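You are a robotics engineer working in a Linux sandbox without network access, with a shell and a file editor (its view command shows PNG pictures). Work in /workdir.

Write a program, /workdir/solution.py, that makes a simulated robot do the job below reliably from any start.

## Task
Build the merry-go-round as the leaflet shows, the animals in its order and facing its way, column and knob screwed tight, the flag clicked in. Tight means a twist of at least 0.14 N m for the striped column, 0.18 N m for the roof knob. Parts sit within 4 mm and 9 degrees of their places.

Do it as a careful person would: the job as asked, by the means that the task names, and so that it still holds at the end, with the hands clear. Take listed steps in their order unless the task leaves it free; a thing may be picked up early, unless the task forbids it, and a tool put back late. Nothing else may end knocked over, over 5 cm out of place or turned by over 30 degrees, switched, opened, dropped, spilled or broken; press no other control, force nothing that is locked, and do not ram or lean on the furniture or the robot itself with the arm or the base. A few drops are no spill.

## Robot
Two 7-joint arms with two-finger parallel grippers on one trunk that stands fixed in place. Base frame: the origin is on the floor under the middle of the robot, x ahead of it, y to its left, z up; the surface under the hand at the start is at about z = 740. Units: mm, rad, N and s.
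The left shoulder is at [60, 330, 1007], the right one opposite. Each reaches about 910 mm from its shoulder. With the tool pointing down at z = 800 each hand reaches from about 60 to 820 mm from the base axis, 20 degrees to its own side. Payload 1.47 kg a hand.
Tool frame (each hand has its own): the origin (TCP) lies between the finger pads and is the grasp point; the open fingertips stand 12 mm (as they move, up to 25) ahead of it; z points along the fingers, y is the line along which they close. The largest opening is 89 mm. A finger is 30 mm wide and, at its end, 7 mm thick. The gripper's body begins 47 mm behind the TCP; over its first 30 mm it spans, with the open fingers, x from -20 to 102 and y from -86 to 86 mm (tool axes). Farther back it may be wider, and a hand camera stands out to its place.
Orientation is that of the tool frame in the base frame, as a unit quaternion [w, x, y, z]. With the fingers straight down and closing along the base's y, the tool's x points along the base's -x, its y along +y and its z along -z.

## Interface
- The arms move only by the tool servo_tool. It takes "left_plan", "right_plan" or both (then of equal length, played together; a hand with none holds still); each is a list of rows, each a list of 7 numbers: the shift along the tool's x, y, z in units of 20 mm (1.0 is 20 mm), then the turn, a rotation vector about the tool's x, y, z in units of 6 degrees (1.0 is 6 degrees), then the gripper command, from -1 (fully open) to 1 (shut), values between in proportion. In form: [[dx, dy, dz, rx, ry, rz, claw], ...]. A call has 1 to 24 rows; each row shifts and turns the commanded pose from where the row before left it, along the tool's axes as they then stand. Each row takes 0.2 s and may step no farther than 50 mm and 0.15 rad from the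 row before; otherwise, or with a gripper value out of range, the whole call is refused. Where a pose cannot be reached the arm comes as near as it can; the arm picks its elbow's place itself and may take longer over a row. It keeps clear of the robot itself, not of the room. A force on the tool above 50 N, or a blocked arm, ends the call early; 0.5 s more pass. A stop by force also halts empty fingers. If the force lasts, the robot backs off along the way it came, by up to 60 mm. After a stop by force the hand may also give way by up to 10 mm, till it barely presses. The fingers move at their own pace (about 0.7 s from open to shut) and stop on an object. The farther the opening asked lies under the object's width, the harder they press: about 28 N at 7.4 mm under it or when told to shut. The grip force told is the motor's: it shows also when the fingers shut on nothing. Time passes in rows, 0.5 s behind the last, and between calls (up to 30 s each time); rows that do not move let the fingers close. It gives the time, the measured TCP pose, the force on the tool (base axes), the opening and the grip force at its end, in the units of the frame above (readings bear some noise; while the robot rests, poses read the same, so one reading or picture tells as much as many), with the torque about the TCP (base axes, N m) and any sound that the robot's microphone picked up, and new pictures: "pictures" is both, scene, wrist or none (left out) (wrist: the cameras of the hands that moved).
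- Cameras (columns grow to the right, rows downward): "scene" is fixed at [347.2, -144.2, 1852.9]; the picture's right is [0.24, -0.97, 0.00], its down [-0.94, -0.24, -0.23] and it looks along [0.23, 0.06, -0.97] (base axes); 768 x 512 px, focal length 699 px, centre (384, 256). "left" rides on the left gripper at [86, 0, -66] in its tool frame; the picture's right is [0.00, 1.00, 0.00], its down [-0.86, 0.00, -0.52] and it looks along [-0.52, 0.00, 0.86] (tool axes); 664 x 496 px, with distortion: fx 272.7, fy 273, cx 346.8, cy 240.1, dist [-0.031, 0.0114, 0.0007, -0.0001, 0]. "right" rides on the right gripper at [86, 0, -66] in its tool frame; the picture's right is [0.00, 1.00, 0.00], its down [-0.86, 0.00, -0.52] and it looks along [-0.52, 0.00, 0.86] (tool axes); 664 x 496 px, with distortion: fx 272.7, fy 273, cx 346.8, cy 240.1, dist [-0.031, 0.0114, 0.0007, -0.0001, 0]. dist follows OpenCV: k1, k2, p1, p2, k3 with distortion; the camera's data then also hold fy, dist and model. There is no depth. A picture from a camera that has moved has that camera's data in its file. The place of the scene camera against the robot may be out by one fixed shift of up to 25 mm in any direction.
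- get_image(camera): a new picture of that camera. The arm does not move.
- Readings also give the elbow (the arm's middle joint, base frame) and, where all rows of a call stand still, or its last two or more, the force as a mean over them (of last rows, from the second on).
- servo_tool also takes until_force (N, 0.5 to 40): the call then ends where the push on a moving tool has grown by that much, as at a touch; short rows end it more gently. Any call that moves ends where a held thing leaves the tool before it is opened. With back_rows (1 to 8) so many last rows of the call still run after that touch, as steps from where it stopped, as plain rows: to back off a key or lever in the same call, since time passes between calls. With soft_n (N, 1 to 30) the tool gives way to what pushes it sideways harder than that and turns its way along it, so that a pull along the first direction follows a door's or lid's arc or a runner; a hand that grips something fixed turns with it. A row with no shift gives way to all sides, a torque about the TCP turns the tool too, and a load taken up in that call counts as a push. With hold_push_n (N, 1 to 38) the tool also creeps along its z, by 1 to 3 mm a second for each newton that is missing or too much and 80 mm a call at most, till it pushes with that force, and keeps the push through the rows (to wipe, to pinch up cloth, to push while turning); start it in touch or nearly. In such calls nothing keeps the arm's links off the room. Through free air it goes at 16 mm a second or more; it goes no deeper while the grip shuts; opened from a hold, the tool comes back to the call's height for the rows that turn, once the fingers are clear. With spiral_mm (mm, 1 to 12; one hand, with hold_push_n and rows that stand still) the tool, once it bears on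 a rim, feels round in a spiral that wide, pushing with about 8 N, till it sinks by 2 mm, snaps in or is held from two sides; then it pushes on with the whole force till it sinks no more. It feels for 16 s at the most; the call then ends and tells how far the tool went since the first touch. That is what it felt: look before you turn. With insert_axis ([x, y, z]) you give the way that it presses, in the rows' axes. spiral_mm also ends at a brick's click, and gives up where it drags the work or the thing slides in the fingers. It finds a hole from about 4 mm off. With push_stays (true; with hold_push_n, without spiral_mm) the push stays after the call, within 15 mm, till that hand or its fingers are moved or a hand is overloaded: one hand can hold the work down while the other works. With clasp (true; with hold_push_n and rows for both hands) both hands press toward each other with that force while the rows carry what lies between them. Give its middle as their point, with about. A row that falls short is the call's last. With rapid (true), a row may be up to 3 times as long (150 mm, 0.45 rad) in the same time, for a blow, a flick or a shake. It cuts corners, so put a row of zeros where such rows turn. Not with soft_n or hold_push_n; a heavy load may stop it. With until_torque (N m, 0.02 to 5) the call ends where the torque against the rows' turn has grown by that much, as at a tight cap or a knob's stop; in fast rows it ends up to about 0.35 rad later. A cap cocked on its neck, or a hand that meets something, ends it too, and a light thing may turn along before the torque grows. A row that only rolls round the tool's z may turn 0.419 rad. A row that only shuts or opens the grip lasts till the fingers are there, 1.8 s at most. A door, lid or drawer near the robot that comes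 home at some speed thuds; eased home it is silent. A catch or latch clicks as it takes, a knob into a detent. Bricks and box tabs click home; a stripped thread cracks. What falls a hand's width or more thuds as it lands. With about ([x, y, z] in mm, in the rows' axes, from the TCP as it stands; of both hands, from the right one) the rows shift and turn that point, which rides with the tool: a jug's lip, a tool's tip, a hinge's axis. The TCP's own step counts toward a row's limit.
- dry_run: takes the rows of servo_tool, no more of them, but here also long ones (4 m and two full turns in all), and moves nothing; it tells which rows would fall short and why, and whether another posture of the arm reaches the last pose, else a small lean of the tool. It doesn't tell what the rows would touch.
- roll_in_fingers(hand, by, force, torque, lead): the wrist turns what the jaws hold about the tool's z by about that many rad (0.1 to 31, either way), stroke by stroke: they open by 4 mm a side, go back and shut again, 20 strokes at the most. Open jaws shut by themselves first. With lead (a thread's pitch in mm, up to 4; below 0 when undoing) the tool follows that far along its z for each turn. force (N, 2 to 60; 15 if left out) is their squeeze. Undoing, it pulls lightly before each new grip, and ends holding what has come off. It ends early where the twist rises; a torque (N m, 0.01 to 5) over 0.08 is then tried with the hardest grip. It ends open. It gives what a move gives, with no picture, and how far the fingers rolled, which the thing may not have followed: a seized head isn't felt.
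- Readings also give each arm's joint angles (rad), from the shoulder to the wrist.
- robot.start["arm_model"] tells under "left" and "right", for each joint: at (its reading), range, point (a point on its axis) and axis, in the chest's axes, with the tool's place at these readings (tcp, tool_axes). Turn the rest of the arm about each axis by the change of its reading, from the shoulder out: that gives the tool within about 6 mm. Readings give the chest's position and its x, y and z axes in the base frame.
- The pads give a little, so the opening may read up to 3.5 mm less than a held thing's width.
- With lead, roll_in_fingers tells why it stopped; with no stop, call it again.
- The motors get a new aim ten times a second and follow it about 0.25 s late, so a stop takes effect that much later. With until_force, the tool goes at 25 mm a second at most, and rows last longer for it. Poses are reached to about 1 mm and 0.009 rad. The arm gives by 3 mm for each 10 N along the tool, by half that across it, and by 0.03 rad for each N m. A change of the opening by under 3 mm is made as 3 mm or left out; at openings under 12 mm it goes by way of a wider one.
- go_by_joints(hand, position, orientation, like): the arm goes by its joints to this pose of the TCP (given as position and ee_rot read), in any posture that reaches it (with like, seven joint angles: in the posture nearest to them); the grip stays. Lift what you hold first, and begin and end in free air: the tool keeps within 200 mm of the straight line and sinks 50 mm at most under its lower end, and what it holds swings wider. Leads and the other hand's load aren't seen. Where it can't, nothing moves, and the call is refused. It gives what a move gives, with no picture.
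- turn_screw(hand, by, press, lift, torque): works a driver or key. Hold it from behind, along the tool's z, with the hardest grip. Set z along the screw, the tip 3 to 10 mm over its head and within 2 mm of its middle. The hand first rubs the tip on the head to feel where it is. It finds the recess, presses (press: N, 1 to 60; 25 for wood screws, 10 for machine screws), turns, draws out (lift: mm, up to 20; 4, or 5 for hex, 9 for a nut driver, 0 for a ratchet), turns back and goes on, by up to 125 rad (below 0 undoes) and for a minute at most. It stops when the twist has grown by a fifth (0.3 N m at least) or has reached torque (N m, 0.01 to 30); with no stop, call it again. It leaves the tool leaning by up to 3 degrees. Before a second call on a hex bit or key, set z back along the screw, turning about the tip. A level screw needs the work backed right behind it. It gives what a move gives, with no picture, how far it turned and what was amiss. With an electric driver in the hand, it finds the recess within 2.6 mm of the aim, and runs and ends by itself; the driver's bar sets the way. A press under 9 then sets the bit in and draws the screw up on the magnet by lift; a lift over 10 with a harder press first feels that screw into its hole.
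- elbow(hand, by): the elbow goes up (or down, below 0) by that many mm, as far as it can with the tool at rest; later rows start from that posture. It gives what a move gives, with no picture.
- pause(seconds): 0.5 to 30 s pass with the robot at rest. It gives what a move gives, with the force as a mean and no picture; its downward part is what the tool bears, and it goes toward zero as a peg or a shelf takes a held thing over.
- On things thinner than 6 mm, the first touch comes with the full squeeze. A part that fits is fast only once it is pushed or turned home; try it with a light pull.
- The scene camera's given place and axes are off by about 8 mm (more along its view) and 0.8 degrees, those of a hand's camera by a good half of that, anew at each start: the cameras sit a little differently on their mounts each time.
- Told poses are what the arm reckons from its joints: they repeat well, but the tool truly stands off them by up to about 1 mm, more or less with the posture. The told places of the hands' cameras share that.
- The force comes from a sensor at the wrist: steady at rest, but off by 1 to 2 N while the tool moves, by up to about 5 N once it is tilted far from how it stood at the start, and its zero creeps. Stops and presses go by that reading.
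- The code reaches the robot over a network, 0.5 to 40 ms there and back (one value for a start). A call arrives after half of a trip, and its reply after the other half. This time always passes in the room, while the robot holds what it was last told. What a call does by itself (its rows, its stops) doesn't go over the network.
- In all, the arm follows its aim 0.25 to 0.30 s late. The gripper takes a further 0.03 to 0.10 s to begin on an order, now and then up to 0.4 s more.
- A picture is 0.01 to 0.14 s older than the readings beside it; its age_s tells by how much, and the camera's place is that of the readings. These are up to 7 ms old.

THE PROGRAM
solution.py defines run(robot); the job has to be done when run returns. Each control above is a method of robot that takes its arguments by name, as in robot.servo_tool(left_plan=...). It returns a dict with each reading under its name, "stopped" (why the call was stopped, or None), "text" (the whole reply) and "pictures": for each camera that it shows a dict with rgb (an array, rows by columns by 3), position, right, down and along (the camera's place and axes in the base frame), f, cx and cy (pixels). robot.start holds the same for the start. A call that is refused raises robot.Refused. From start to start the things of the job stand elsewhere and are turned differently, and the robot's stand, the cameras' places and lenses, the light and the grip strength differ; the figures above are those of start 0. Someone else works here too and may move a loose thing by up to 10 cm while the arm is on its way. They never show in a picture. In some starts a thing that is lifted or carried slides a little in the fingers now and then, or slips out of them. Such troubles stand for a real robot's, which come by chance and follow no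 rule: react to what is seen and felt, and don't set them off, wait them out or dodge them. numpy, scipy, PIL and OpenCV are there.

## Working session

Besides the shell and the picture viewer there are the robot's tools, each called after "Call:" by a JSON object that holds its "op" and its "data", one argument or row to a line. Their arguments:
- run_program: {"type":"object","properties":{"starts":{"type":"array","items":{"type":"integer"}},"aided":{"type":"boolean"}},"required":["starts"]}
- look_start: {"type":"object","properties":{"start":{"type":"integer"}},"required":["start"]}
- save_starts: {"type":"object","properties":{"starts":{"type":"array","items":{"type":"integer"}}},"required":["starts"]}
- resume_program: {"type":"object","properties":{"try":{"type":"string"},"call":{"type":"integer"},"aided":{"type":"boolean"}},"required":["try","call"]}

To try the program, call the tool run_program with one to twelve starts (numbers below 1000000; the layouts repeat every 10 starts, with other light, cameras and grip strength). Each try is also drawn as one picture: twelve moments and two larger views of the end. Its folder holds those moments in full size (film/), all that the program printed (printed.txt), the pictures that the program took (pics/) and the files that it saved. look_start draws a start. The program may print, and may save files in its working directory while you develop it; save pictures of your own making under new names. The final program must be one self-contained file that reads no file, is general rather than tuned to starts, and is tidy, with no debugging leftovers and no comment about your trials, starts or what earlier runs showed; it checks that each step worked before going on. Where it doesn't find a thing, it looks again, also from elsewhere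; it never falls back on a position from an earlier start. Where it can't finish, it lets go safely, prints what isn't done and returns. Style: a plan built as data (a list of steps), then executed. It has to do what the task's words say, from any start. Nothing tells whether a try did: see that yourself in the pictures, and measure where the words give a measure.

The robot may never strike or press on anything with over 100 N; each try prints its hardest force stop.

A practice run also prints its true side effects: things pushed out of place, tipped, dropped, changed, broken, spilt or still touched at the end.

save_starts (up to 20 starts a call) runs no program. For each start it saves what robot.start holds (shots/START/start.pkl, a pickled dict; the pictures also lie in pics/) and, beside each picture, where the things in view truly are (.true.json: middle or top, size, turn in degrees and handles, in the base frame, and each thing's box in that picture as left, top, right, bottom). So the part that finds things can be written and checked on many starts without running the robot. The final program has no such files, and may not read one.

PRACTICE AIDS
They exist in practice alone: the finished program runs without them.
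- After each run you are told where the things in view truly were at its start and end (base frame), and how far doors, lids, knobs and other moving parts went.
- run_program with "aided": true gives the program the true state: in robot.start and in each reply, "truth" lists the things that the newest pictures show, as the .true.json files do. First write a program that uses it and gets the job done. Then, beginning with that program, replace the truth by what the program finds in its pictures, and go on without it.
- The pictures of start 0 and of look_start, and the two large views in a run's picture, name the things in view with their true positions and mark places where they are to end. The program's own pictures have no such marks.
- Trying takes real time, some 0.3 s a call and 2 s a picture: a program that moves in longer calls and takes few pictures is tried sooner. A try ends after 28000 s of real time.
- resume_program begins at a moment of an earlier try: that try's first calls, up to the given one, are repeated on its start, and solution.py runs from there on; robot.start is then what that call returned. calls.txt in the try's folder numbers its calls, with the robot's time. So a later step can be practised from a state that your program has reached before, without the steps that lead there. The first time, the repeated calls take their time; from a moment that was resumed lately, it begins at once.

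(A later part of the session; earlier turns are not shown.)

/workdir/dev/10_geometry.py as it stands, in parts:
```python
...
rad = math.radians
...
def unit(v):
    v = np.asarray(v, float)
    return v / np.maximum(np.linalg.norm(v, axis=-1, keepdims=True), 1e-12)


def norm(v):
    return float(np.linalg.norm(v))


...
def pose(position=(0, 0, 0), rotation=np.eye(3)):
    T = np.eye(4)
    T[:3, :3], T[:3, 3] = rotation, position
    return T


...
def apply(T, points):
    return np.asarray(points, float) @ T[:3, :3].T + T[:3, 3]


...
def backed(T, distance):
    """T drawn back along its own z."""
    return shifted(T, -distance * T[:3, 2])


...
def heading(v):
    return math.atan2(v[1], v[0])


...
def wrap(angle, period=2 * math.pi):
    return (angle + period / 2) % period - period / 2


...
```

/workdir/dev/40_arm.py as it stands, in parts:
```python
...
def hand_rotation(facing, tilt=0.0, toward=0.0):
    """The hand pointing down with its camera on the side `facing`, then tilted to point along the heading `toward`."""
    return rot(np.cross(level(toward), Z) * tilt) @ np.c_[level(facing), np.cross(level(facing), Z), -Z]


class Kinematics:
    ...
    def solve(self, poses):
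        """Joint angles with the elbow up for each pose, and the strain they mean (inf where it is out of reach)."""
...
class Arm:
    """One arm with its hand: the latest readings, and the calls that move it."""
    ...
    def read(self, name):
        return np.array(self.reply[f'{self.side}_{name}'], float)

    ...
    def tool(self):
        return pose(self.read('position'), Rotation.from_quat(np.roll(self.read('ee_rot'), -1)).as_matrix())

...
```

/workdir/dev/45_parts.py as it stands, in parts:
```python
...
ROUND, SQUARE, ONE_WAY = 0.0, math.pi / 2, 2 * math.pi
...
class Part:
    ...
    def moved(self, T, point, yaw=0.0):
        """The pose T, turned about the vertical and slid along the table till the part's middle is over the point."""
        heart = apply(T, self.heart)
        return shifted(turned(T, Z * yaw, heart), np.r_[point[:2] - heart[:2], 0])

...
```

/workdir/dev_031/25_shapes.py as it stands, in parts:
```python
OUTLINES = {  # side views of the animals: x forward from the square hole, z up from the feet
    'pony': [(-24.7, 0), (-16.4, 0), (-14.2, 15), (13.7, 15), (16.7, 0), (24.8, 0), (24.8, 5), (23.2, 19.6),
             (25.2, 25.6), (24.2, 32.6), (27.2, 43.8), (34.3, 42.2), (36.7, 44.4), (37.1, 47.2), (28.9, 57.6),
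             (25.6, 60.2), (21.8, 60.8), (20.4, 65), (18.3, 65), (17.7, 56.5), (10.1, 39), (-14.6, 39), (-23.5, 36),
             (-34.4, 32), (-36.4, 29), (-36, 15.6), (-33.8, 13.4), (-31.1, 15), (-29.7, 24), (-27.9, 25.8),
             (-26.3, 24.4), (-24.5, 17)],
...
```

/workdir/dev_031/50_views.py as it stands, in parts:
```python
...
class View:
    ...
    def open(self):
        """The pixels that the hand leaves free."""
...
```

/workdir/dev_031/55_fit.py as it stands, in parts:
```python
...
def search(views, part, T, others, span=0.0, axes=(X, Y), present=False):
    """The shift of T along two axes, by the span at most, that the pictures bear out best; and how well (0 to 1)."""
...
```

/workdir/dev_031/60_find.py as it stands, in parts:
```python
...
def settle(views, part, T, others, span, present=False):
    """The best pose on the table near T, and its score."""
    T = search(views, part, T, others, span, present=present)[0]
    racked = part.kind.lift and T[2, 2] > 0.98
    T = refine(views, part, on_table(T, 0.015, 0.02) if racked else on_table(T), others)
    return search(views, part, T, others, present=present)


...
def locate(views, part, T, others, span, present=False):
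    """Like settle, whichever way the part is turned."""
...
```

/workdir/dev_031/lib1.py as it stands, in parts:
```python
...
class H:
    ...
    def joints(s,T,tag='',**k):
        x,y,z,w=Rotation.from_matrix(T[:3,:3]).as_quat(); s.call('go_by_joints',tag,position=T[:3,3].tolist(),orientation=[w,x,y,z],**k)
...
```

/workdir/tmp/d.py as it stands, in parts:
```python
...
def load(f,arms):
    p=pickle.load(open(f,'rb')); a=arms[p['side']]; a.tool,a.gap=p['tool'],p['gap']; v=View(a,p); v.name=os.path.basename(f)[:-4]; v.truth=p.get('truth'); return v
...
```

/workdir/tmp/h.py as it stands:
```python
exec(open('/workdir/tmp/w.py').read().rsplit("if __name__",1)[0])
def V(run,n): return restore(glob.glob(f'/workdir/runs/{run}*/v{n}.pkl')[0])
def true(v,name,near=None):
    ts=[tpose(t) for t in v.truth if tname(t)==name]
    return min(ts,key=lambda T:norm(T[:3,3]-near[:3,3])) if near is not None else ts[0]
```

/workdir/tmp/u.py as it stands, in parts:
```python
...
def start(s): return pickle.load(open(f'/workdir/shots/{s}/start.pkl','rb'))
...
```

View /workdir/tmp/a.png

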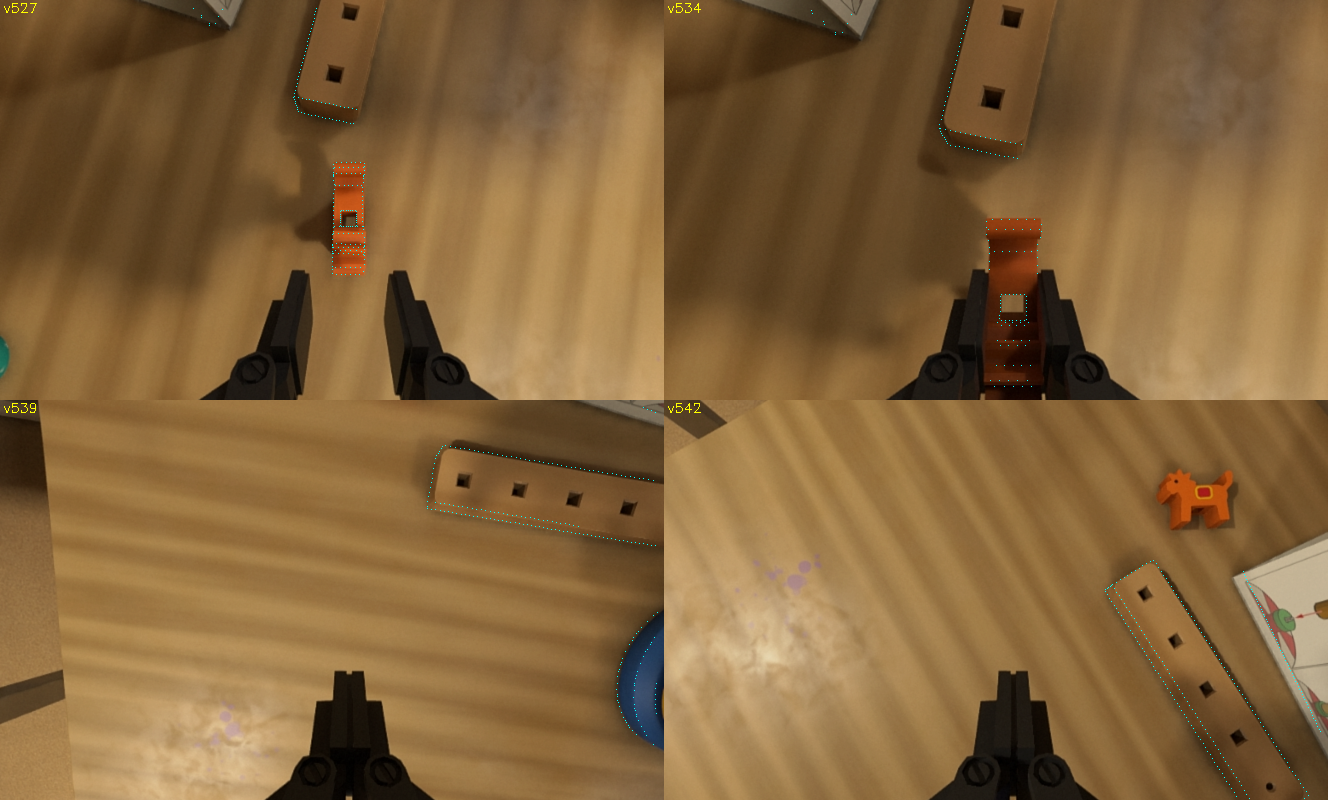

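```bash
cd /workdir && grep -c Dropped runs/03[01]*/log.txt | tr '\n' ' '; echo; grep -E 'Dropped' runs/03[01]*/log.txt | cut -c1-120; awk '$1>=345' runs/034_start47/log.txt | grep -v 'best \[.*inf None' | cut -c1-190 | uniq | head -120
```

```text
runs/030_start3/log.txt:0 runs/030_start4/log.txt:0 runs/030_start7/log.txt:0 runs/030_start9/log.txt:0 runs/031_start0/log.txt:0 runs/031_start1/log.txt:0 runs/031_start2/log.txt:0 runs/031_start5/log.txt:3 runs/031_start6/log.txt:0 runs/031_start8/log.txt:0 
runs/031_start5/log.txt: 604   !! Dropped the knob slipped out of the fingers
runs/031_start5/log.txt:    raise Dropped(part)
runs/031_start5/log.txt:<run_path>.Dropped: the knob slipped out of the fingers
 348  track_load v348 -> (0.70,0.00) pony off [ 1.1 -0.  -0.5] yaw 0 tilt 1/0.7
 348  track_toy v348 -> True platform off [ 1.5 -0.2  0.4] yaw -1 tilt 0/0.0
 348  track_upright v348 pole -> 0.75 pole off [ 0.9 -0.3 -0.3] yaw -1 tilt 0/0.4
 352  track_load v352 -> (0.58,0.01) pony off [ 1.1 -0.1  0.3] yaw 0 tilt 1/0.4
 352 enter L site(pole,0,0) pony
 355  sink L site(pole,0,0) 63 -> True h 60.6 F [ 0.  -0.3 -0.4]
 355 lower L site(pole,0,0)
 357  sink L site(pole,0,0) 0.50 -> True h -0.6 F [-0.3 -0.2  1.3]
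 359 confirm L pony
 360  track_toy v360 -> True platform off [ 1.3 -0.5  0.4] yaw 0 tilt 0/0.0
 360  track_upright v360 pony -> 0.67 pony off [ 0.8 -0.3 -0.1] yaw 0 tilt 0/0.4
 360 == step 8 elephant t=795.4 cpu=108 pics=75
 360 best [72] [4] -> 4.3 L (20, 0, 36, 0, 0) site(pole,0,-1) 
 360 spin -1
 364  elbow l 156 [-0.5 -0.6 -0.3  2.4  0.8  1.5 -1.9]
 369  track_toy v369 -> True platform off [ 0.7 -0.5  0.4] yaw -0 tilt 0/0.0
 369  track_upright v369 pole -> 0.80 pole off [ 0.2 -0.4 -0.1] yaw -0 tilt 0/0.7
 371  track_toy v371 -> True platform off [ 0.7 -0.6  0.4] yaw -0 tilt 0/0.0
 371  track_upright v371 pole -> 0.77 pole off [ 0.2 -0.6 -0. ] yaw -0 tilt 0/0.7
 378  track_toy v378 -> True platform off [ 0.1 -0.   0.4] yaw 0 tilt 0/0.0
 378 best [72] [4] -> 4.5 L (20, 0, 36, 0, 0) site(pole,0,-1) 
 378 spin -1
 381  track_toy v381 -> True platform off [ 0.5 -0.7  0.4] yaw 0 tilt 0/0.0
 381  track_upright v381 pole -> 0.75 pole off [ 0.2 -0.3 -0.2] yaw 0 tilt 0/0.4
 383  track_toy v383 -> True platform off [ 0.5 -0.5  0.4] yaw 0 tilt 0/0.0
 383  track_upright v383 pole -> 0.75 pole off [ 0.3 -0.1 -0.2] yaw 0 tilt 0/0.3
 390  track_toy v390 -> True platform off [-0.4 -0.9  0.4] yaw -2 tilt 0/0.0
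 390 best [72] [4] -> 4.5 L (20, 0, 36, 0, 0) site(pole,2,1) 
 390 spin 1
 393  track_toy v393 -> True platform off [ 0.2 -0.6  0.4] yaw -0 tilt 0/0.0
 393  track_upright v393 pole -> 0.75 pole off [-0.3 -0.6 -0.2] yaw 1 tilt 0/0.2
 395  track_toy v395 -> True platform off [-0.3 -0.7  0.4] yaw -0 tilt 0/0.0
 395  track_upright v395 pole -> 0.74 pole off [-0.7 -0.6 -0.2] yaw 1 tilt 0/0.1
 402  track_toy v402 -> True platform off [ 0.5 -0.4  0.4] yaw 1 tilt 0/0.0
 402 best [72] [4] -> 4.6 L (20, 0, 36, 0, 0) site(pole,0,-1) 
 402 spin -1
 405  track_toy v405 -> True platform off [ 0.5 -0.7  0.4] yaw 0 tilt 0/0.0
 405  track_upright v405 pole -> 0.76 pole off [-0.2 -0.4 -0.1] yaw -0 tilt 1/0.9
 407  track_toy v407 -> True platform off [ 0.3 -0.3  0.4] yaw 0 tilt 0/0.0
 407  track_upright v407 pole -> 0.76 pole off [-0.4 -0.1 -0.1] yaw -0 tilt 1/1.0
 414  track_toy v414 -> True platform off [-0.1 -0.5  0.4] yaw 0 tilt 0/0.0
 414 best [72] [4] -> 4.5 L (20, 0, 36, 0, 0) site(pole,2,1) 
 414 spin 1
 417  track_toy v417 -> True platform off [ 0.3 -0.6  0.4] yaw 0 tilt 0/0.0
 417  track_upright v417 pole -> 0.75 pole off [-0.7 -0.1 -0.1] yaw -0 tilt 0/0.3
 419  track_toy v419 -> True platform off [-0.2 -0.6  0.4] yaw 0 tilt 0/0.0
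 419  track_upright v419 pole -> 0.74 pole off [-1.1 -0.3 -0.1] yaw -0 tilt 0/0.1
 426  track_toy v426 -> True platform off [ 0.3 -0.6  0.4] yaw 0 tilt 0/0.0
 426 best [72] [4] -> 4.5 L (20, 0, 36, 0, 0) site(pole,0,-1) 
 426 spin -1
 429  track_toy v429 -> True platform off [ 0.7 -0.5  0.4] yaw -1 tilt 0/0.0
 429  track_upright v429 pole -> 0.76 pole off [ 0.3 -0.5 -0.1] yaw -1 tilt 1/0.4
 431  track_toy v431 -> True platform off [ 0.6 -0.5  0.4] yaw -1 tilt 0/0.0
 431  track_upright v431 pole -> 0.76 pole off [ 0.1 -0.4 -0.1] yaw -1 tilt 1/0.6
 438  track_toy v438 -> True platform off [ 0.  -0.7  0.4] yaw -1 tilt 0/0.0
 438 best [72] [4] -> 4.5 L (20, 0, 36, 0, 0) site(pole,2,1) 
 438 spin 1
 441  track_toy v441 -> True platform off [ 0.2 -0.6  0.4] yaw -1 tilt 0/0.0
 441  track_upright v441 pole -> 0.73 pole off [-0.4  0.  -0. ] yaw 1 tilt 0/0.5
 443  track_toy v443 -> True platform off [ 0.2 -0.9  0.4] yaw -1 tilt 0/0.0
 443  track_upright v443 pole -> 0.74 pole off [-0.4 -0.2  0. ] yaw 0 tilt 0/0.4
 450  track_toy v450 -> True platform off [ 0.1 -0.5  0.4] yaw 1 tilt 0/0.0
 450 best [72] [4] -> 4.5 L (20, 0, 36, 0, 0) site(pole,0,-1) 
 450 spin -1
 453  track_toy v453 -> True platform off [ 0.4 -0.4  0.4] yaw -1 tilt 0/0.0
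 453  track_upright v453 pole -> 0.76 pole off [-0.2 -0.2  0. ] yaw -0 tilt 0/0.4
 455  track_toy v455 -> True platform off [ 0.6 -0.5  0.4] yaw -1 tilt 0/0.0
 455  track_upright v455 pole -> 0.75 pole off [ 0.  -0.3  0.1] yaw -1 tilt 0/0.4
 462  track_toy v462 -> True platform off [-0.1 -0.7  0.4] yaw -1 tilt 0/0.0
 462 recover
 462 best [72] [4] -> 4.5 L (20, 0, 36, 0, 0) site(pole,2,1) 
 462 spin 1
 465  track_toy v465 -> True platform off [ 0.4 -0.6  0.4] yaw 0 tilt 0/0.0
 465  track_upright v465 pole -> 0.75 pole off [-0.7  0.3  0.1] yaw 0 tilt 1/0.2
 467  track_toy v467 -> True platform off [ 0.2 -0.6  0.4] yaw 1 tilt 0/0.0
 467  track_upright v467 pole -> 0.73 pole off [-0.8  0.3  0.1] yaw 0 tilt 1/0.3
 474  track_toy v474 -> True platform off [ 0.4 -0.4  0.4] yaw -1 tilt 0/0.0
 474 best [72] [4] -> 4.5 L (20, 0, 36, 0, 0) site(pole,0,-1) 
 474 spin -1
 477  track_toy v477 -> True platform off [ 0.6 -0.3  0.4] yaw -0 tilt 0/0.0
 477  track_upright v477 pole -> 0.77 pole off [-0.4 -0.4  0.1] yaw -0 tilt 0/0.3
 479  track_toy v479 -> True platform off [ 0.5 -0.6  0.4] yaw -0 tilt 0/0.0
 479  track_upright v479 pole -> 0.76 pole off [-0.4 -0.5  0.2] yaw -0 tilt 0/0.2
 486  track_toy v486 -> True platform off [ 0.  -0.6  0.4] yaw 0 tilt 0/0.0
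 486 best [72] [4] -> 4.5 L (20, 0, 36, 0, 0) site(pole,2,1) 
 486 spin 1
 489  track_toy v489 -> True platform off [ 0.4 -0.5  0.4] yaw 0 tilt 0/0.0
 489  track_upright v489 pole -> 0.74 pole off [-0.1 -0.2  0.2] yaw -0 tilt 0/0.4
 491  track_toy v491 -> True platform off [-0.1 -0.7  0.4] yaw 0 tilt 0/0.0
 491  track_upright v491 pole -> 0.74 pole off [-0.3 -0.3  0.2] yaw 0 tilt 0/0.1
 498  track_toy v498 -> True platform off [-0.1 -0.5  0.4] yaw 1 tilt 0/0.0
 498 best [72] [4] -> 4.5 L (20, 0, 36, 0, 0) site(pole,0,-1) 
 498 spin -1
 501  track_toy v501 -> True platform off [ 0.4 -0.5  0.4] yaw -1 tilt 0/0.0
 501  track_upright v501 pole -> 0.75 pole off [ 0.2 -0.2  0.2] yaw -1 tilt 0/0.2
 503  track_toy v503 -> True platform off [ 0.3 -0.6  0.4] yaw -1 tilt 0/0.0
 503  track_upright v503 pole -> 0.75 pole off [ 0.1 -0.1  0.2] yaw -1 tilt 0/0.4
 510  track_toy v510 -> True platform off [ 0.2 -0.5  0.4] yaw 0 tilt 0/0.0
 510 best [72] [4] -> 4.5 L (20, 0, 36, 0, 0) site(pole,2,1) 
 510 spin 1
 513  track_toy v513 -> True platform off [ 0.2 -0.4  0.4] yaw 1 tilt 0/0.0
 513  track_upright v513 pole -> 0.74 pole off [-0.1 -0.3  0.2] yaw 1 tilt 1/0.6
 515  track_toy v515 -> True platform off [ 0.2 -0.3  0.4] yaw 1 tilt 0/0.0
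 515  track_upright v515 pole -> 0.73 pole off [-0.  -0.2  0.2] yaw 1 tilt 1/1.0
 522  track_toy v522 -> True platform off [ 0.1 -0.5  0.4] yaw 1 tilt 0/0.0
 522 best [72] [4] -> 4.5 L (20, 0, 36, 0, 0) site(pole,0,-1) 
 522 spin -1
 525  track_toy v525 -> True platform off [ 0.4 -0.5  0.4] yaw -0 tilt 0/0.0
 525  track_upright v525 pole -> 0.77 pole off [-0.1 -0.1  0.2] yaw -1 tilt 0/1.7
 527  track_toy v527 -> True platform off [ 0.4 -0.3  0.4] yaw -0 tilt 0/0.0
 527  track_upright v527 pole -> 0.76 pole off [-0.1  0.1  0.2] yaw -1 tilt 0/2.9
 534  track_toy v534 -> True platform off [ 0.1 -0.6  0.4] yaw 1 tilt 0/0.0
 534 best [72] [4] -> 4.5 L (20, 0, 36, 0, 0) site(pole,2,1) 
 534 spin 1
 537  track_toy v537 -> True platform off [ 0.1 -0.6  0.4] yaw 1 tilt 0/0.0
 537  track_upright v537 pole -> 0.79 pole off [-0.8 -0.5  0.1] yaw -1 tilt 0/5.0
 539  track_toy v539 -> True platform off [ 0.1 -0.7  0.4] yaw 1 tilt 0/0.0
 539  track_upright v539 pole -> 0.72 pole off [-0.4 -1.  -0.3] yaw -5 tilt 0/8.6
 546  track_toy v546 -> True platform off [ 0.5 -0.5  0.4] yaw 0 tilt 0/0.0
 546 best [72] [4] -> 4.5 L (20, 0, 36, 0, 0) site(pole,0,-1) 
```

```bash
cd /workdir && awk '$1>=546' runs/034_start47/log.txt | grep -v 'best \[.*inf None' | cut -c1-170 | uniq | head -48; echo ----36; awk '$1>=469 && $1<=500' runs/034_start36/log.txt | cut -c1-170
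```

```text
 546  track_toy v546 -> True platform off [ 0.5 -0.5  0.4] yaw 0 tilt 0/0.0
 546 best [72] [4] -> 4.5 L (20, 0, 36, 0, 0) site(pole,0,-1) 
 546 spin -1
 549  track_toy v549 -> True platform off [ 0.6 -0.4  0.4] yaw 0 tilt 0/0.0
 549  track_upright v549 pole -> 0.73 pole off [ 0.6 -0.5 -1.4] yaw -17 tilt 0/14.8
 551  track_toy v551 -> True platform off [ 0.5 -0.9  0.4] yaw 0 tilt 0/0.0
 551  track_upright v551 pole -> 0.57 pole off [ 0.4 -0.8 -4.5] yaw -37 tilt 0/25.4
 551  !! Moved there is no room beside the pole
 551 recover
 551 best [72] [4] -> 4.5 L (20, 0, 36, 0, 0) site(pole,0,-1) 
 551 spin -1
 558  go_by r [ 379.9 -400.3 1100.6] F [ 0.1 -0.2  1.3] gap 23.8 
 561  track_toy v561 -> True platform off [ 0.5 -1.   0.4] yaw 0 tilt 0/0.0
 561  track_upright v561 pole -> 0.79 pole off [-0.  -1.  -0.3] yaw 1 tilt 1/0.5
 563  track_toy v563 -> True platform off [ 0.5 -0.7  0.4] yaw 0 tilt 0/0.0
 563  track_upright v563 pole -> 0.80 pole off [-0.  -0.8 -0.2] yaw 1 tilt 1/0.6
 570  track_toy v570 -> True platform off [ 0.1 -0.   0.4] yaw 0 tilt 0/0.0
 570 best [72] [4] -> 2.7 L (20, 0, 36, 0, 0) site(pole,1,0) 
 570 pick L elephant (20, 0, 36, 0, 0)
 574  elbow r 142 [-0.4 -0.6 -0.3  2.4  0.8  1.5 -1.8]
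 579  relocate v579 elephant -> True elephant off [-0.1  0.6  0.4] yaw -0 tilt 0/0.0
 581  relocate v581 elephant -> True elephant off [-0.2  0.6  0.8] yaw -0 tilt 0/0.0
 585 line_up L site(pole,1,0)
 586  track_load v586 -> (0.90,0.00) elephant off [-0.7  1.   0.4] yaw -0 tilt 0/0.5
 586  lookout v586 site(pole,1,0) -> [590 -69 909]z[-2 -5 -8]x[-3 -7  6] 
 588  servo l [636.1  22.5 934.9] F [ 0.3 -0.2  0.1] gap 0.0 heard: thud | stopped in row 20 (left hand): the held thing left the tool
 588  travel failed L [636  22 935]z[ 0 -6 -8]x[ 0 -8  6] [590 -69 909]z[-2 -5 -8]x[-3 -7  6] [ 0.1  0.5  0.3  1.6  0.5  0.9 -1.5] the elephant slipped out of the fingers
 588  !! Dropped the elephant slipped out of the fingers
 588 recover
 588 search_near elephant
 591  discover [1] -> None []
 591 best [72] [4] -> 3.0 L (20, 0, 36, 0, -14) site(pole,1,0) 
 591 pick L elephant (20, 0, 36, 0, -14)
 595  relocate v595 elephant -> False elephant off [ 3.8 -3.2  9.3] yaw 177 tilt 164/0.0
 595  !! Moved the elephant has been moved
 595 search_near elephant
 598  discover [1] -> None []
 598 best [72] [4] -> 2.7 L (20, 0, 36, 0, 0) site(pole,1,0) 
 598 pick L elephant (20, 0, 36, 0, 0)
 603  relocate v603 elephant -> True elephant off [ 1.9 -2.9  9.3] yaw -180 tilt 164/0.0
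 603  !! Moved the elephant has been moved
 603 best [72] [4] -> 2.5 L (20, 0, 36, 0, 0) site(pole,1,0) 
 603 pick L elephant (20, 0, 36, 0, 0)
 608  relocate v608 elephant -> True elephant off [-0.1  1.5  9.1] yaw -180 tilt 164/0.0
 610  relocate v610 elephant -> True elephant off [1.2 0.9 8.8] yaw 180 tilt 164/0.0
 614 line_up L site(pole,1,0)
 615  ?? SLID elephant [-4.5 -0.4  7.6] down is [-0.6  0.   0.8] tilt 164
 615  track_load v615 -> (8.36,0.00) elephant off [-0.3 -0.2  0.5] yaw 180 tilt 164/0.1
----36
 469  track_toy v469 -> True platform off [-0.1 -0.3  0.3] yaw -0 tilt 0/0.1
 469  track_upright v469 lion -> 0.85 lion off [ 0.8 -0.   0.6] yaw 2 tilt 1/0.6
 469 == step 11 roof t=967.4 cpu=123 pics=95
 469 best [72] [18] -> 0.6 R (36, 0, 0, 0, 0) site(column,None,0) 
 469 inspect R column
 472  elbow l 250 [-0.4 -0.6 -0.4  2.4  0.8  1.5 -1.8]
 473  elbow l 93 [-0.4 -0.6 -0.4  2.4  0.8  1.5 -1.8]
 477  elbow r 250 [-0.  -0.3  0.6  2.4  0.4  0.6 -0.3]
 478  elbow r 117 [ 0.1 -0.3  0.5  2.4  0.3  0.6 -0.2]
 479  track_toy v479 -> True platform off [-0.   0.1  0.3] yaw -0 tilt 0/0.1
 479  track_upright v479 column -> 0.90 column off [-0.7 -0.4  0.5] yaw 0 tilt 0/0.1
 479 pick R roof (36, 0, 0, 0, 0)
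 483  relocate v483 roof -> True roof off [0.1 0.  0.1] yaw -0 tilt 0/0.1
 485  relocate v485 roof -> True roof off [-0.2 -0.  -0. ] yaw 0 tilt 0/0.1
 489  !! Trouble the fingers did not get hold of the roof
 489 recover
 491 best [72] [18] -> 0.6 R (36, 40, 0, 0, 0) site(column,None,0) 
 491 inspect R column
 494  track_toy v494 -> True platform off [0.1 0.1 0.3] yaw -0 tilt 0/0.1
 494  track_upright v494 column -> 0.90 column off [-0.7 -0.4  0.5] yaw 0 tilt 0/0.1
 494 pick R roof (36, 40, 0, 0, 0)
 498  relocate v498 roof -> True roof off [ 0.7 -0.4  0.2] yaw -0 tilt 0/0.1
 498  !! Moved the roof has been moved
 498 best [72] [18] -> 0.6 R (36, 0, 0, 0, 0) site(column,None,0) 
 498 inspect R column
```

```bash
cd /workdir && awk '$1>=193 && $1<=294' runs/034_start39/log.txt | grep -v servo | cut -c1-150 | head -40; echo ----35;  awk '$1>=149 && $1<=243' runs/034_start35/log.txt | grep -v servo | cut -c1-190 | head -50
```

```text
 193  track_toy v193 -> True platform off [0.2 0.7 0.2] yaw 4 tilt 0/0.1
 193  track_upright v193 column -> 0.73 column off [0.4 0.3 0.4] yaw 0 tilt 0/0.1
 193 == step 3 pole t=498.8 cpu=93 pics=42
 193 best [192] [16] -> 2.2 L (10, 270, 25, 0, 0) site(platform,2,0) 
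 193 pick L pole (10, 270, 25, 0, 0)
 197  relocate v197 pole -> True pole off [ 0.4  0.5 -0.1] yaw -0 tilt 0/0.3
 199  relocate v199 pole -> True pole off [-0.4  0.1 -0.1] yaw -0 tilt 0/0.4
 203 line_up L site(platform,2,0)
 204  track_load v204 -> (0.64,0.01) pole off [-0.2  0.2  0. ] yaw -0 tilt 0/0.4
 204  lookout v204 site(platform,2,0) -> [459 197 869]z[ 2 -4 -9]x[ 5 -8  4] 
 208  track_load v208 -> (0.43,0.00) pole off [-0.6  0.4 -0.1] yaw 0 tilt 0/0.3
 208  track_toy v208 -> True platform off [-0.2  0.2  0.2] yaw 5 tilt 0/0.1
 208  track_upright v208 platform -> 0.73 platform off [-0.2  0.2  0.2] yaw 5 tilt 0/0.1
 212  track_load v212 -> (0.12,0.00) pole off [-0.3  0.4 -0.1] yaw -0 tilt 0/0.2
 212 enter L site(platform,2,0) pole
 216  sink L site(platform,2,0) 5.50 -> False h 12.3 F [-1.2  0.   3.8]
 221  sink L site(platform,2,0) 5.50 -> False h 12.5 F [-1.9  0.   3.7]
 232  sink L site(platform,2,0) 5.50 -> False h 12.8 F [-1.3  0.2  3.6]
 237  sink L site(platform,2,0) 5.50 -> False h 12.8 F [-2.2  0.1  3.9]
 242  sink L site(platform,2,0) 5.50 -> False h 12.3 F [-2.   0.1  3.7]
 247  sink L site(platform,2,0) 5.50 -> False h 12.6 F [-1.9  0.   3.4]
 252  sink L site(platform,2,0) 5.50 -> False h 12.7 F [-1.4  0.2  3.6]
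 257  sink L site(platform,2,0) 5.50 -> False h 12.6 F [-1.1  0.2  3.7]
 262  sink L site(platform,2,0) 5.50 -> False h 12.9 F [-1.9  0.   3.5]
 267  sink L site(platform,2,0) 5.50 -> False h 12.8 F [-2.   0.2  3.7]
 275  sink L site(platform,2,0) 5.50 -> False h 12.8 F [-2.   0.   3.9]
 280  sink L site(platform,2,0) 5.50 -> False h 12.6 F [-1.8  0.   3.9]
 290  sink L site(platform,2,0) 5.50 -> True h 3.9 F [-0.9 -0.7 -1.4]
 290 lower L site(platform,2,0)
 291  sink L site(platform,2,0) 0.50 -> True h 0.2 F [-0.9 -0.7 -0.7]
 293 confirm L pole
 294  track_toy v294 -> True platform off [-1.1 -0.4  0.2] yaw 0 tilt 0/0.1
 294  track_upright v294 pole -> 0.75 pole off [-0.2  0.4 -0.5] yaw -1 tilt 0/0.1
 294 == step 4 pole t=640.7 cpu=96 pics=48
 294 best [144] [16] -> 2.3 L (10, 270, 25, 0, 0) site(platform,3,0) 
 294 pick L pole (10, 270, 25, 0, 0)
----35
 149  track_toy v149 -> True platform off [-0.8 -0.4  0.3] yaw -0 tilt 0/0.0
 149  track_upright v149 platform -> 0.87 platform off [-0.8 -0.4  0.3] yaw -0 tilt 0/0.0
 149 == step 2 column t=315.0 cpu=91 pics=33
 149 best [28] [18] -> 1.4 R (32, 190, 75, 0, 0) site(base,None,0) 
 149 pick R column (32, 190, 75, 0, 0)
 156  relocate v156 column -> True column off [ 0.6 -0.  -0.1] yaw -0 tilt 90/90.1
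 158  relocate v158 column -> True column off [ 0.2  0.3 -0.1] yaw -0 tilt 90/90.0
 162 line_up R site(base,None,0)
 163  track_load v163 -> (0.13,0.00) column off [0.2 0.  0.1] yaw 0 tilt 90/90.0
 163  lookout v163 site(base,None,0) -> [457  -2 876]z[10  2 -3]x[ 3  0 10] 
 167  elbow r 250 [-0.6 -1.1  1.7  2.9  0.5 -0.4  0.9]
 168  elbow r 246 [-0.6 -1.1  1.7  2.9  0.5 -0.4  0.9]
 170  elbow r 250 [-1.7 -0.7  2.9  2.4  1.  -1.1  0.1]
 171  elbow r 145 [-1.8 -0.7  2.9  2.4  1.  -1.2  0. ]
 172  track_load v172 -> (1.08,0.00) column off [-1.6 -1.1 -0.2] yaw -0 tilt 4/0.2
 172  track_toy v172 -> True platform off [0.1 0.1 0.3] yaw -0 tilt 0/0.0
 172  track_upright v172 base -> 0.00 base off [1.1 0.1 0.2] yaw 0 tilt 0/0.0
 175  elbow r 154 [-2.1 -0.6  2.9  2.3  0.7 -1.  -0. ]
 176  track_load v176 -> (0.85,0.01) column off [-1.3 -0.4  0.2] yaw -0 tilt 4/0.1
 176 enter R site(base,None,0) column
 193  sink R site(base,None,0) 1.30 -> False h 7.1 F [ 0.4  0.  -0.6]
 198  sink R site(base,None,0) 1.30 -> False h 6.6 F [-1.5 -0.3  5.3]
 216  sink R site(base,None,0) 1.30 -> False h 7.0 F [ 0.2  0.2 -0.7]
 220  sink R site(base,None,0) 1.30 -> True h -0.5 F [-3.9 -1.9  0.2]
 220 lower R site(base,None,0)
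 221  sink R site(base,None,0) 0.50 -> True h -0.6 F [-4.3 -1.8  1.3]
 221 straddle R column [18]
 223  confirm R column
 224   track_toy v224 -> True platform off [-0.   0.3  0.3] yaw -0 tilt 0/0.0
 224   track_upright v224 column -> 0.88 column off [-0.1  0.   0.5] yaw -0 tilt 0/0.0
 224  best [18] [1] -> 1.4 R (32, 200, 0, 0, 0) site(None,None,0) 
 228  elbow r 147 [ 0.1  0.6  0.6  1.2 -0.3  1.5  0.3]
 229  elbow r 94 [ 0.1  0.6  0.6  1.2 -0.3  1.5  0.3]
 231  elbow r 99 [ 0.3  0.5  0.3  1.2 -0.2  1.4  0.3]
 232  track_toy v232 -> True platform off [-0.2 -0.5  0.3] yaw -0 tilt 0/0.0
 232  track_upright v232 column -> 0.69 column off [ 0.5 -0.5  0.5] yaw -0 tilt 0/0.0
 234  track_toy v234 -> True platform off [-0.1 -0.5  0.3] yaw -0 tilt 0/0.0
 234  track_upright v234 column -> 0.66 column off [ 0.7 -0.7  0.5] yaw -0 tilt 0/0.0
 238 turn_tight R column column
 239  roll_ r [590.7 -29.9 925.2] F [-0.3  0.2  0.1] gap 47.5 fingers rolled: 18.326 | strokes: 7
 240  roll_ r [590.  -30.1 923.8] F [-0.3  0.3  0. ] gap 47.5 fingers rolled: 6.737 | strokes: 6 | stopped: the twist at the wrist rose to the torque asked for
 242 confirm R column
 243  track_toy v243 -> True platform off [ 0.4 -0.4  0.3] yaw 0 tilt 0/0.0
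 243  track_upright v243 column -> 0.74 column off [ 0.7 -0.   0.5] yaw -0 tilt 0/0.0
 243 == step 3 pole t=579.4 cpu=97 pics=42
 243 best [192] [16] -> 1.9 L (10, 180, -12, 0, 0) site(platform,1,0) 
 243 pick L pole (10, 180, -12, 0, 0)
```

```bash
cd /workdir && cat > tmp/q1.py <<'E'
exec(open('/workdir/tmp/h.py').read())
for n in (479,483,485,494,498):
    v,t=V('034_start36',n); print(n,v.tool[:3,3].round(),[(x['centre'],x['yaw'],x['tilt']) for x in v.truth if 'roof' in x['name'] and 'knob' not in x['name']])
for n in (581,586,591,595,598,603):
    v,t=V('034_start47',n); print(n,v.tool[:3,3].round(),[(x['centre'],x['yaw'],x['tilt']) for x in v.truth if 'eleph' in x['name']],t['base'].pose[:3,3].round())
E
python3 tmp/q1.py; grep -E '^(48[3-9]|490) ' runs/034_start36/calls.txt | tr '\n' ';'; python3 tmp/w.py 034_start47 586 591 595 603
```

```text
479 [449. -62. 991.] [([550.0, -263.0, 763.0], -110.0, 0)]
483 [ 550. -262.  884.] [([550.0, -263.0, 763.0], -110.0, 0)]
485 [ 550. -263.  829.] [([550.0, -263.0, 763.0], -110.0, 0)]
494 [448. -60. 992.] [([498.0, -294.0, 763.0], -110.0, 0)]
498 [ 550. -262.  883.] [([498.0, -294.0, 763.0], -110.0, 0)]
581 [608. 334. 811.] [([637.0, 323.0, 770.0], -20.0, 0)] [ 622. -165.  740.]
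586 [622. 328. 809.] [([637.0, 322.0, 795.0], -20.0, 0)] [ 622. -165.  740.]
591 [570.  44. 949.] [([604.0, 266.0, 761.0], 108.0, 164)] [ 622. -165.  740.]
595 [611. 330. 851.] [([604.0, 266.0, 761.0], 108.0, 164)] [ 622. -165.  740.]
598 [532. 272. 948.] [([604.0, 266.0, 761.0], 108.0, 164)] [ 622. -165.  740.]
603 [628. 201. 854.] [([604.0, 266.0, 761.0], 108.0, 164)] [ 622. -165.  740.]
483 991.4 s get_image;484 994.7 s servo_tool;485 994.9 s get_image;486 997.6 s servo_tool;487 998.7 s servo_tool;488 1000.0 s servo_tool;489 1001.3 s servo_tool;490 1002.4 s servo_tool;
```

View /workdir/tmp/a.png

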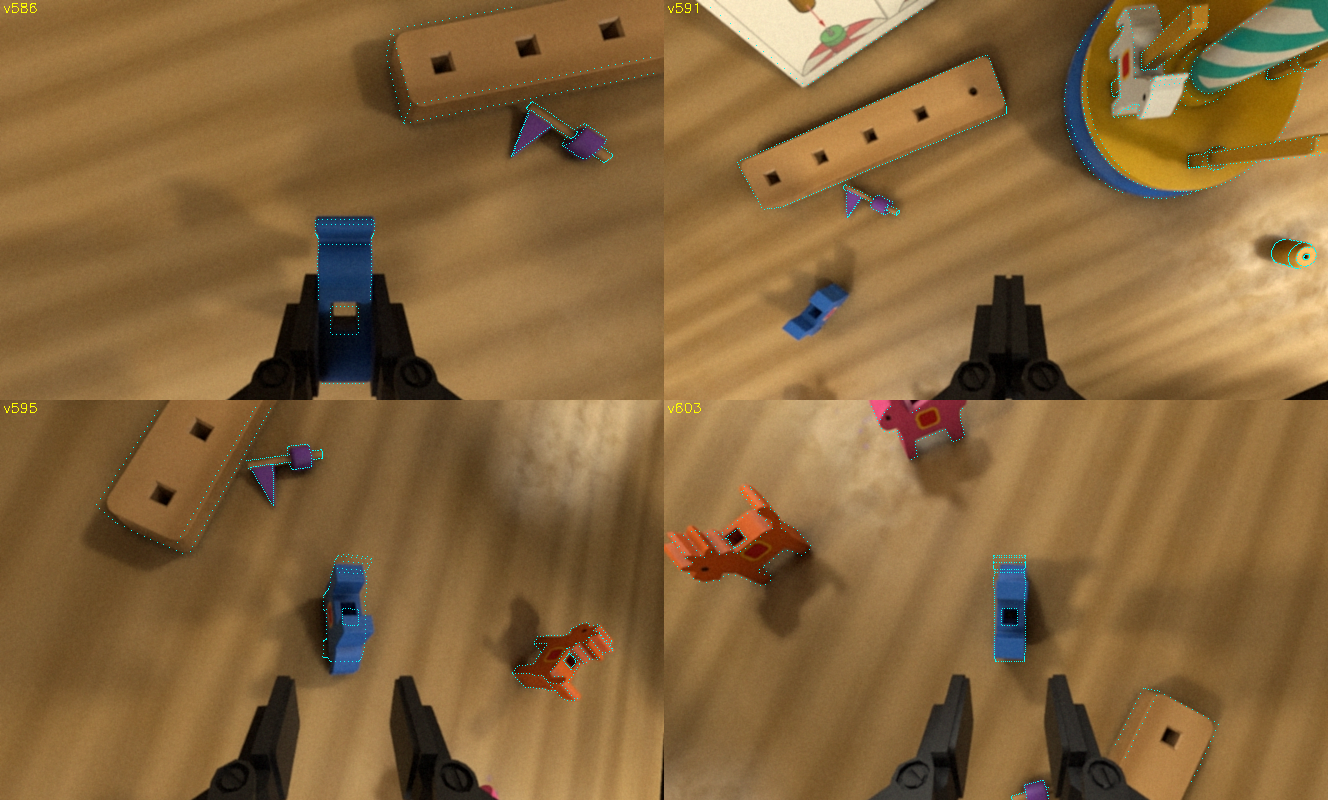

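```bash
cd /workdir && cp -r dev dev_034
cat > tmp/q1.py <<'E'
exec(open('/workdir/tmp/h.py').read())
def stances(outline):
    m=cv2.moments(np.float32(outline)); c=np.array([m['m10'],m['m01']])/m['m00']
    hull=cv2.convexHull(np.float32(outline))[:,0]
    for a,b in zip(hull,np.roll(hull,1,0)):
        t=unit(b-a); s=(c-a)@t; n=c-a-s*t
        if 0<s<norm(b-a): print('   up',unit(n).round(2),'pitch',round(np.degrees(math.atan2(n[0],n[1]))),'margins',round(s,1),round(norm(b-a)-s,1),'h',round(norm(n),1))
for k,o in OUTLINES.items(): print(k); stances(o)
R=types.SimpleNamespace(start=pickle.load(open('/workdir/shots/9/start.pkl','rb'))); L=Arm(R,'left')
print(R.start['arm_model']['left']['range'])
for a in range(0,360,20):
    T=pose((544,90,1000),hand_rotation(rad(a),rad(90),rad(a))); q,s=L.joints.solve([T,backed(T,45)]); print(a,s.round(1),q[0].round(1),q[1,3].round(2))
# platform yaw
for n in (193,208):
    v,t=V('034_start39',n); p=t['platform']; T0=true(v,'platform'); y0=wrap(heading(T0[:,0])-heading(p.pose[:,0]),SQUARE)
    T,s=settle([v],p,p.pose,t.parts,4,True); t0=time.time(); T2,s2=locate([v],p,p.pose,t.parts,10,True)
    print(n,np.degrees(y0).round(1),s,np.degrees(wrap(heading(T2[:,0])-heading(T0[:,0]),SQUARE)).round(1),s2,time.time()-t0)
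    print([round(search([v],p,p.moved(T,apply(T,p.heart),rad(a)),t.parts,present=True)[1],2) for a in range(-12,13,2)])
E
OMP_NUM_THREADS=1 python3 tmp/q1.py
```

```text
pony
   up [0.81 0.59] pitch 54 margins 7.3 12.0 h 38.3
   up [0. 1.] pitch 0 margins 22.8 26.7 h 28.4
   up [-0.97  0.26] pitch -75 margins 24.5 21.5 h 29.4
   up [-0.79 -0.62] pitch -128 margins 6.3 6.9 h 39.2
   up [-0.66 -0.75] pitch -139 margins 10.2 1.1 h 39.7
   up [ 0.53 -0.85] pitch 148 margins 28.9 33.2 h 22.4
   up [1.   0.03] pitch 88 margins 11.6 1.8 h 38.4
elephant
   up [0.99 0.1 ] pitch 84 margins 25.6 5.0 h 31.1
   up [0. 1.] pitch 0 margins 21.2 28.2 h 28.8
   up [-0.96  0.28] pitch -74 margins 23.7 21.6 h 28.4
   up [-0.71 -0.71] pitch -135 margins 0.6 2.5 h 44.4
   up [ 0.27 -0.96] pitch 164 margins 15.2 38.4 h 22.3
   up [ 0.98 -0.2 ] pitch 102 margins 4.6 2.3 h 31.1
rabbit
   up [0.97 0.23] pitch 77 margins 20.4 9.4 h 33.1
   up [0. 1.] pitch 0 margins 25.4 27.7 h 27.3
   up [-0.98  0.2 ] pitch -78 margins 12.6 21.7 h 30.4
   up [-0.9  -0.43] pitch -116 margins 0.1 5.0 h 33.9
   up [-0.8 -0.6] pitch -127 margins 22.7 6.4 h 33.3
   up [ 0.57 -0.82] pitch 145 margins 21.4 29.0 h 25.1
lion
   up [0.98 0.19] pitch 79 margins 21.8 25.2 h 33.1
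   up [0. 1.] pitch 0 margins 22.7 28.2 h 27.7
   up [-0.95  0.31] pitch -72 margins 17.2 19.4 h 30.1
   up [-0.93 -0.37] pitch -112 margins 11.2 0.5 h 36.6
   up [ 0.08 -1.  ] pitch 176 margins 30.7 20.0 h 27.0
[[-3.05433, 3.05433], [-2.02458, 2.05949], [-3.05433, 3.05433], [-0.05236, 3.15905], [-3.05433, 3.05433], [-1.65806, 3.10669], [-3.05433, 3.05433]]
0 [0.9 inf] [ 0.7  0.5  0.1  2.4  0.8 -1.4 -0.2] 2.71
20 [2.7 2.4] [ 0.9  0.2 -0.   2.3 -1.9  1.4  2.5] 2.38
40 [1.5 1.4] [ 1.   0.4 -0.1  2.  -1.5  1.6  2.4] 2.0
60 [1.  0.9] [ 1.1  0.6 -0.2  1.6 -1.2  1.8  2.3] 1.54
80 [0.8 1.1] [ 1.   0.9 -0.2  1.1 -1.1  2.1  2.2] 0.84
100 [inf inf] [ 0.8  1.6 -0.4  0.7 -1.2  2.6  1.6] 0.68
120 [inf inf] [-0.3  1.7 -1.   0.7 -2.   2.7 -0.4] 0.68
140 [inf inf] [-0.6  1.6 -1.5  0.7 -2.2  2.7 -1.3] 0.68
160 [inf inf] [1.4 1.6 1.5 0.7 2.2 2.7 1.5] 0.68
180 [inf inf] [1.4 1.7 1.2 0.7 2.2 2.7 0.7] 0.68
200 [inf inf] [ 0.7  1.7  0.8  0.7  1.6  2.7 -0.5] 0.68
220 [ 1. inf] [-0.1  1.1  0.2  0.9  1.   2.2 -2.1] 0.68
240 [0.9 0.8] [-0.1  0.7  0.2  1.5  1.2  1.9 -2.3] 1.33
260 [1.3 1.2] [-0.1  0.5  0.1  1.9  1.4  1.7 -2.4] 1.85
280 [2.1 1.9] [-0.   0.2  0.   2.2  1.7  1.4 -2.5] 2.25
300 [inf 3.7] [ 1.9 -1.2 -1.5  2.3  2.   0.2  3. ] 2.56
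320 [0.8 inf] [ 0.3  0.4 -0.   2.5 -0.4 -1.4  0.1] 2.66
340 [0.9 inf] [ 0.5  0.4  0.   2.6  0.2 -1.4 -0. ] 2.71
193 -4.2 0.7245263840162252 0.1 0.9136216341411075 0.2586395740509033
[0.69, 0.68, 0.72, 0.89, 0.92, 0.84, 0.72, 0.69, 0.72, 0.67, 0.6, 0.59, 0.59]
208 -4.4 0.7283846099699611 0.3 0.9336373760508649 0.30324840545654297
[0.67, 0.71, 0.74, 0.87, 0.93, 0.75, 0.73, 0.67, 0.7, 0.65, 0.59, 0.59, 0.58]
```

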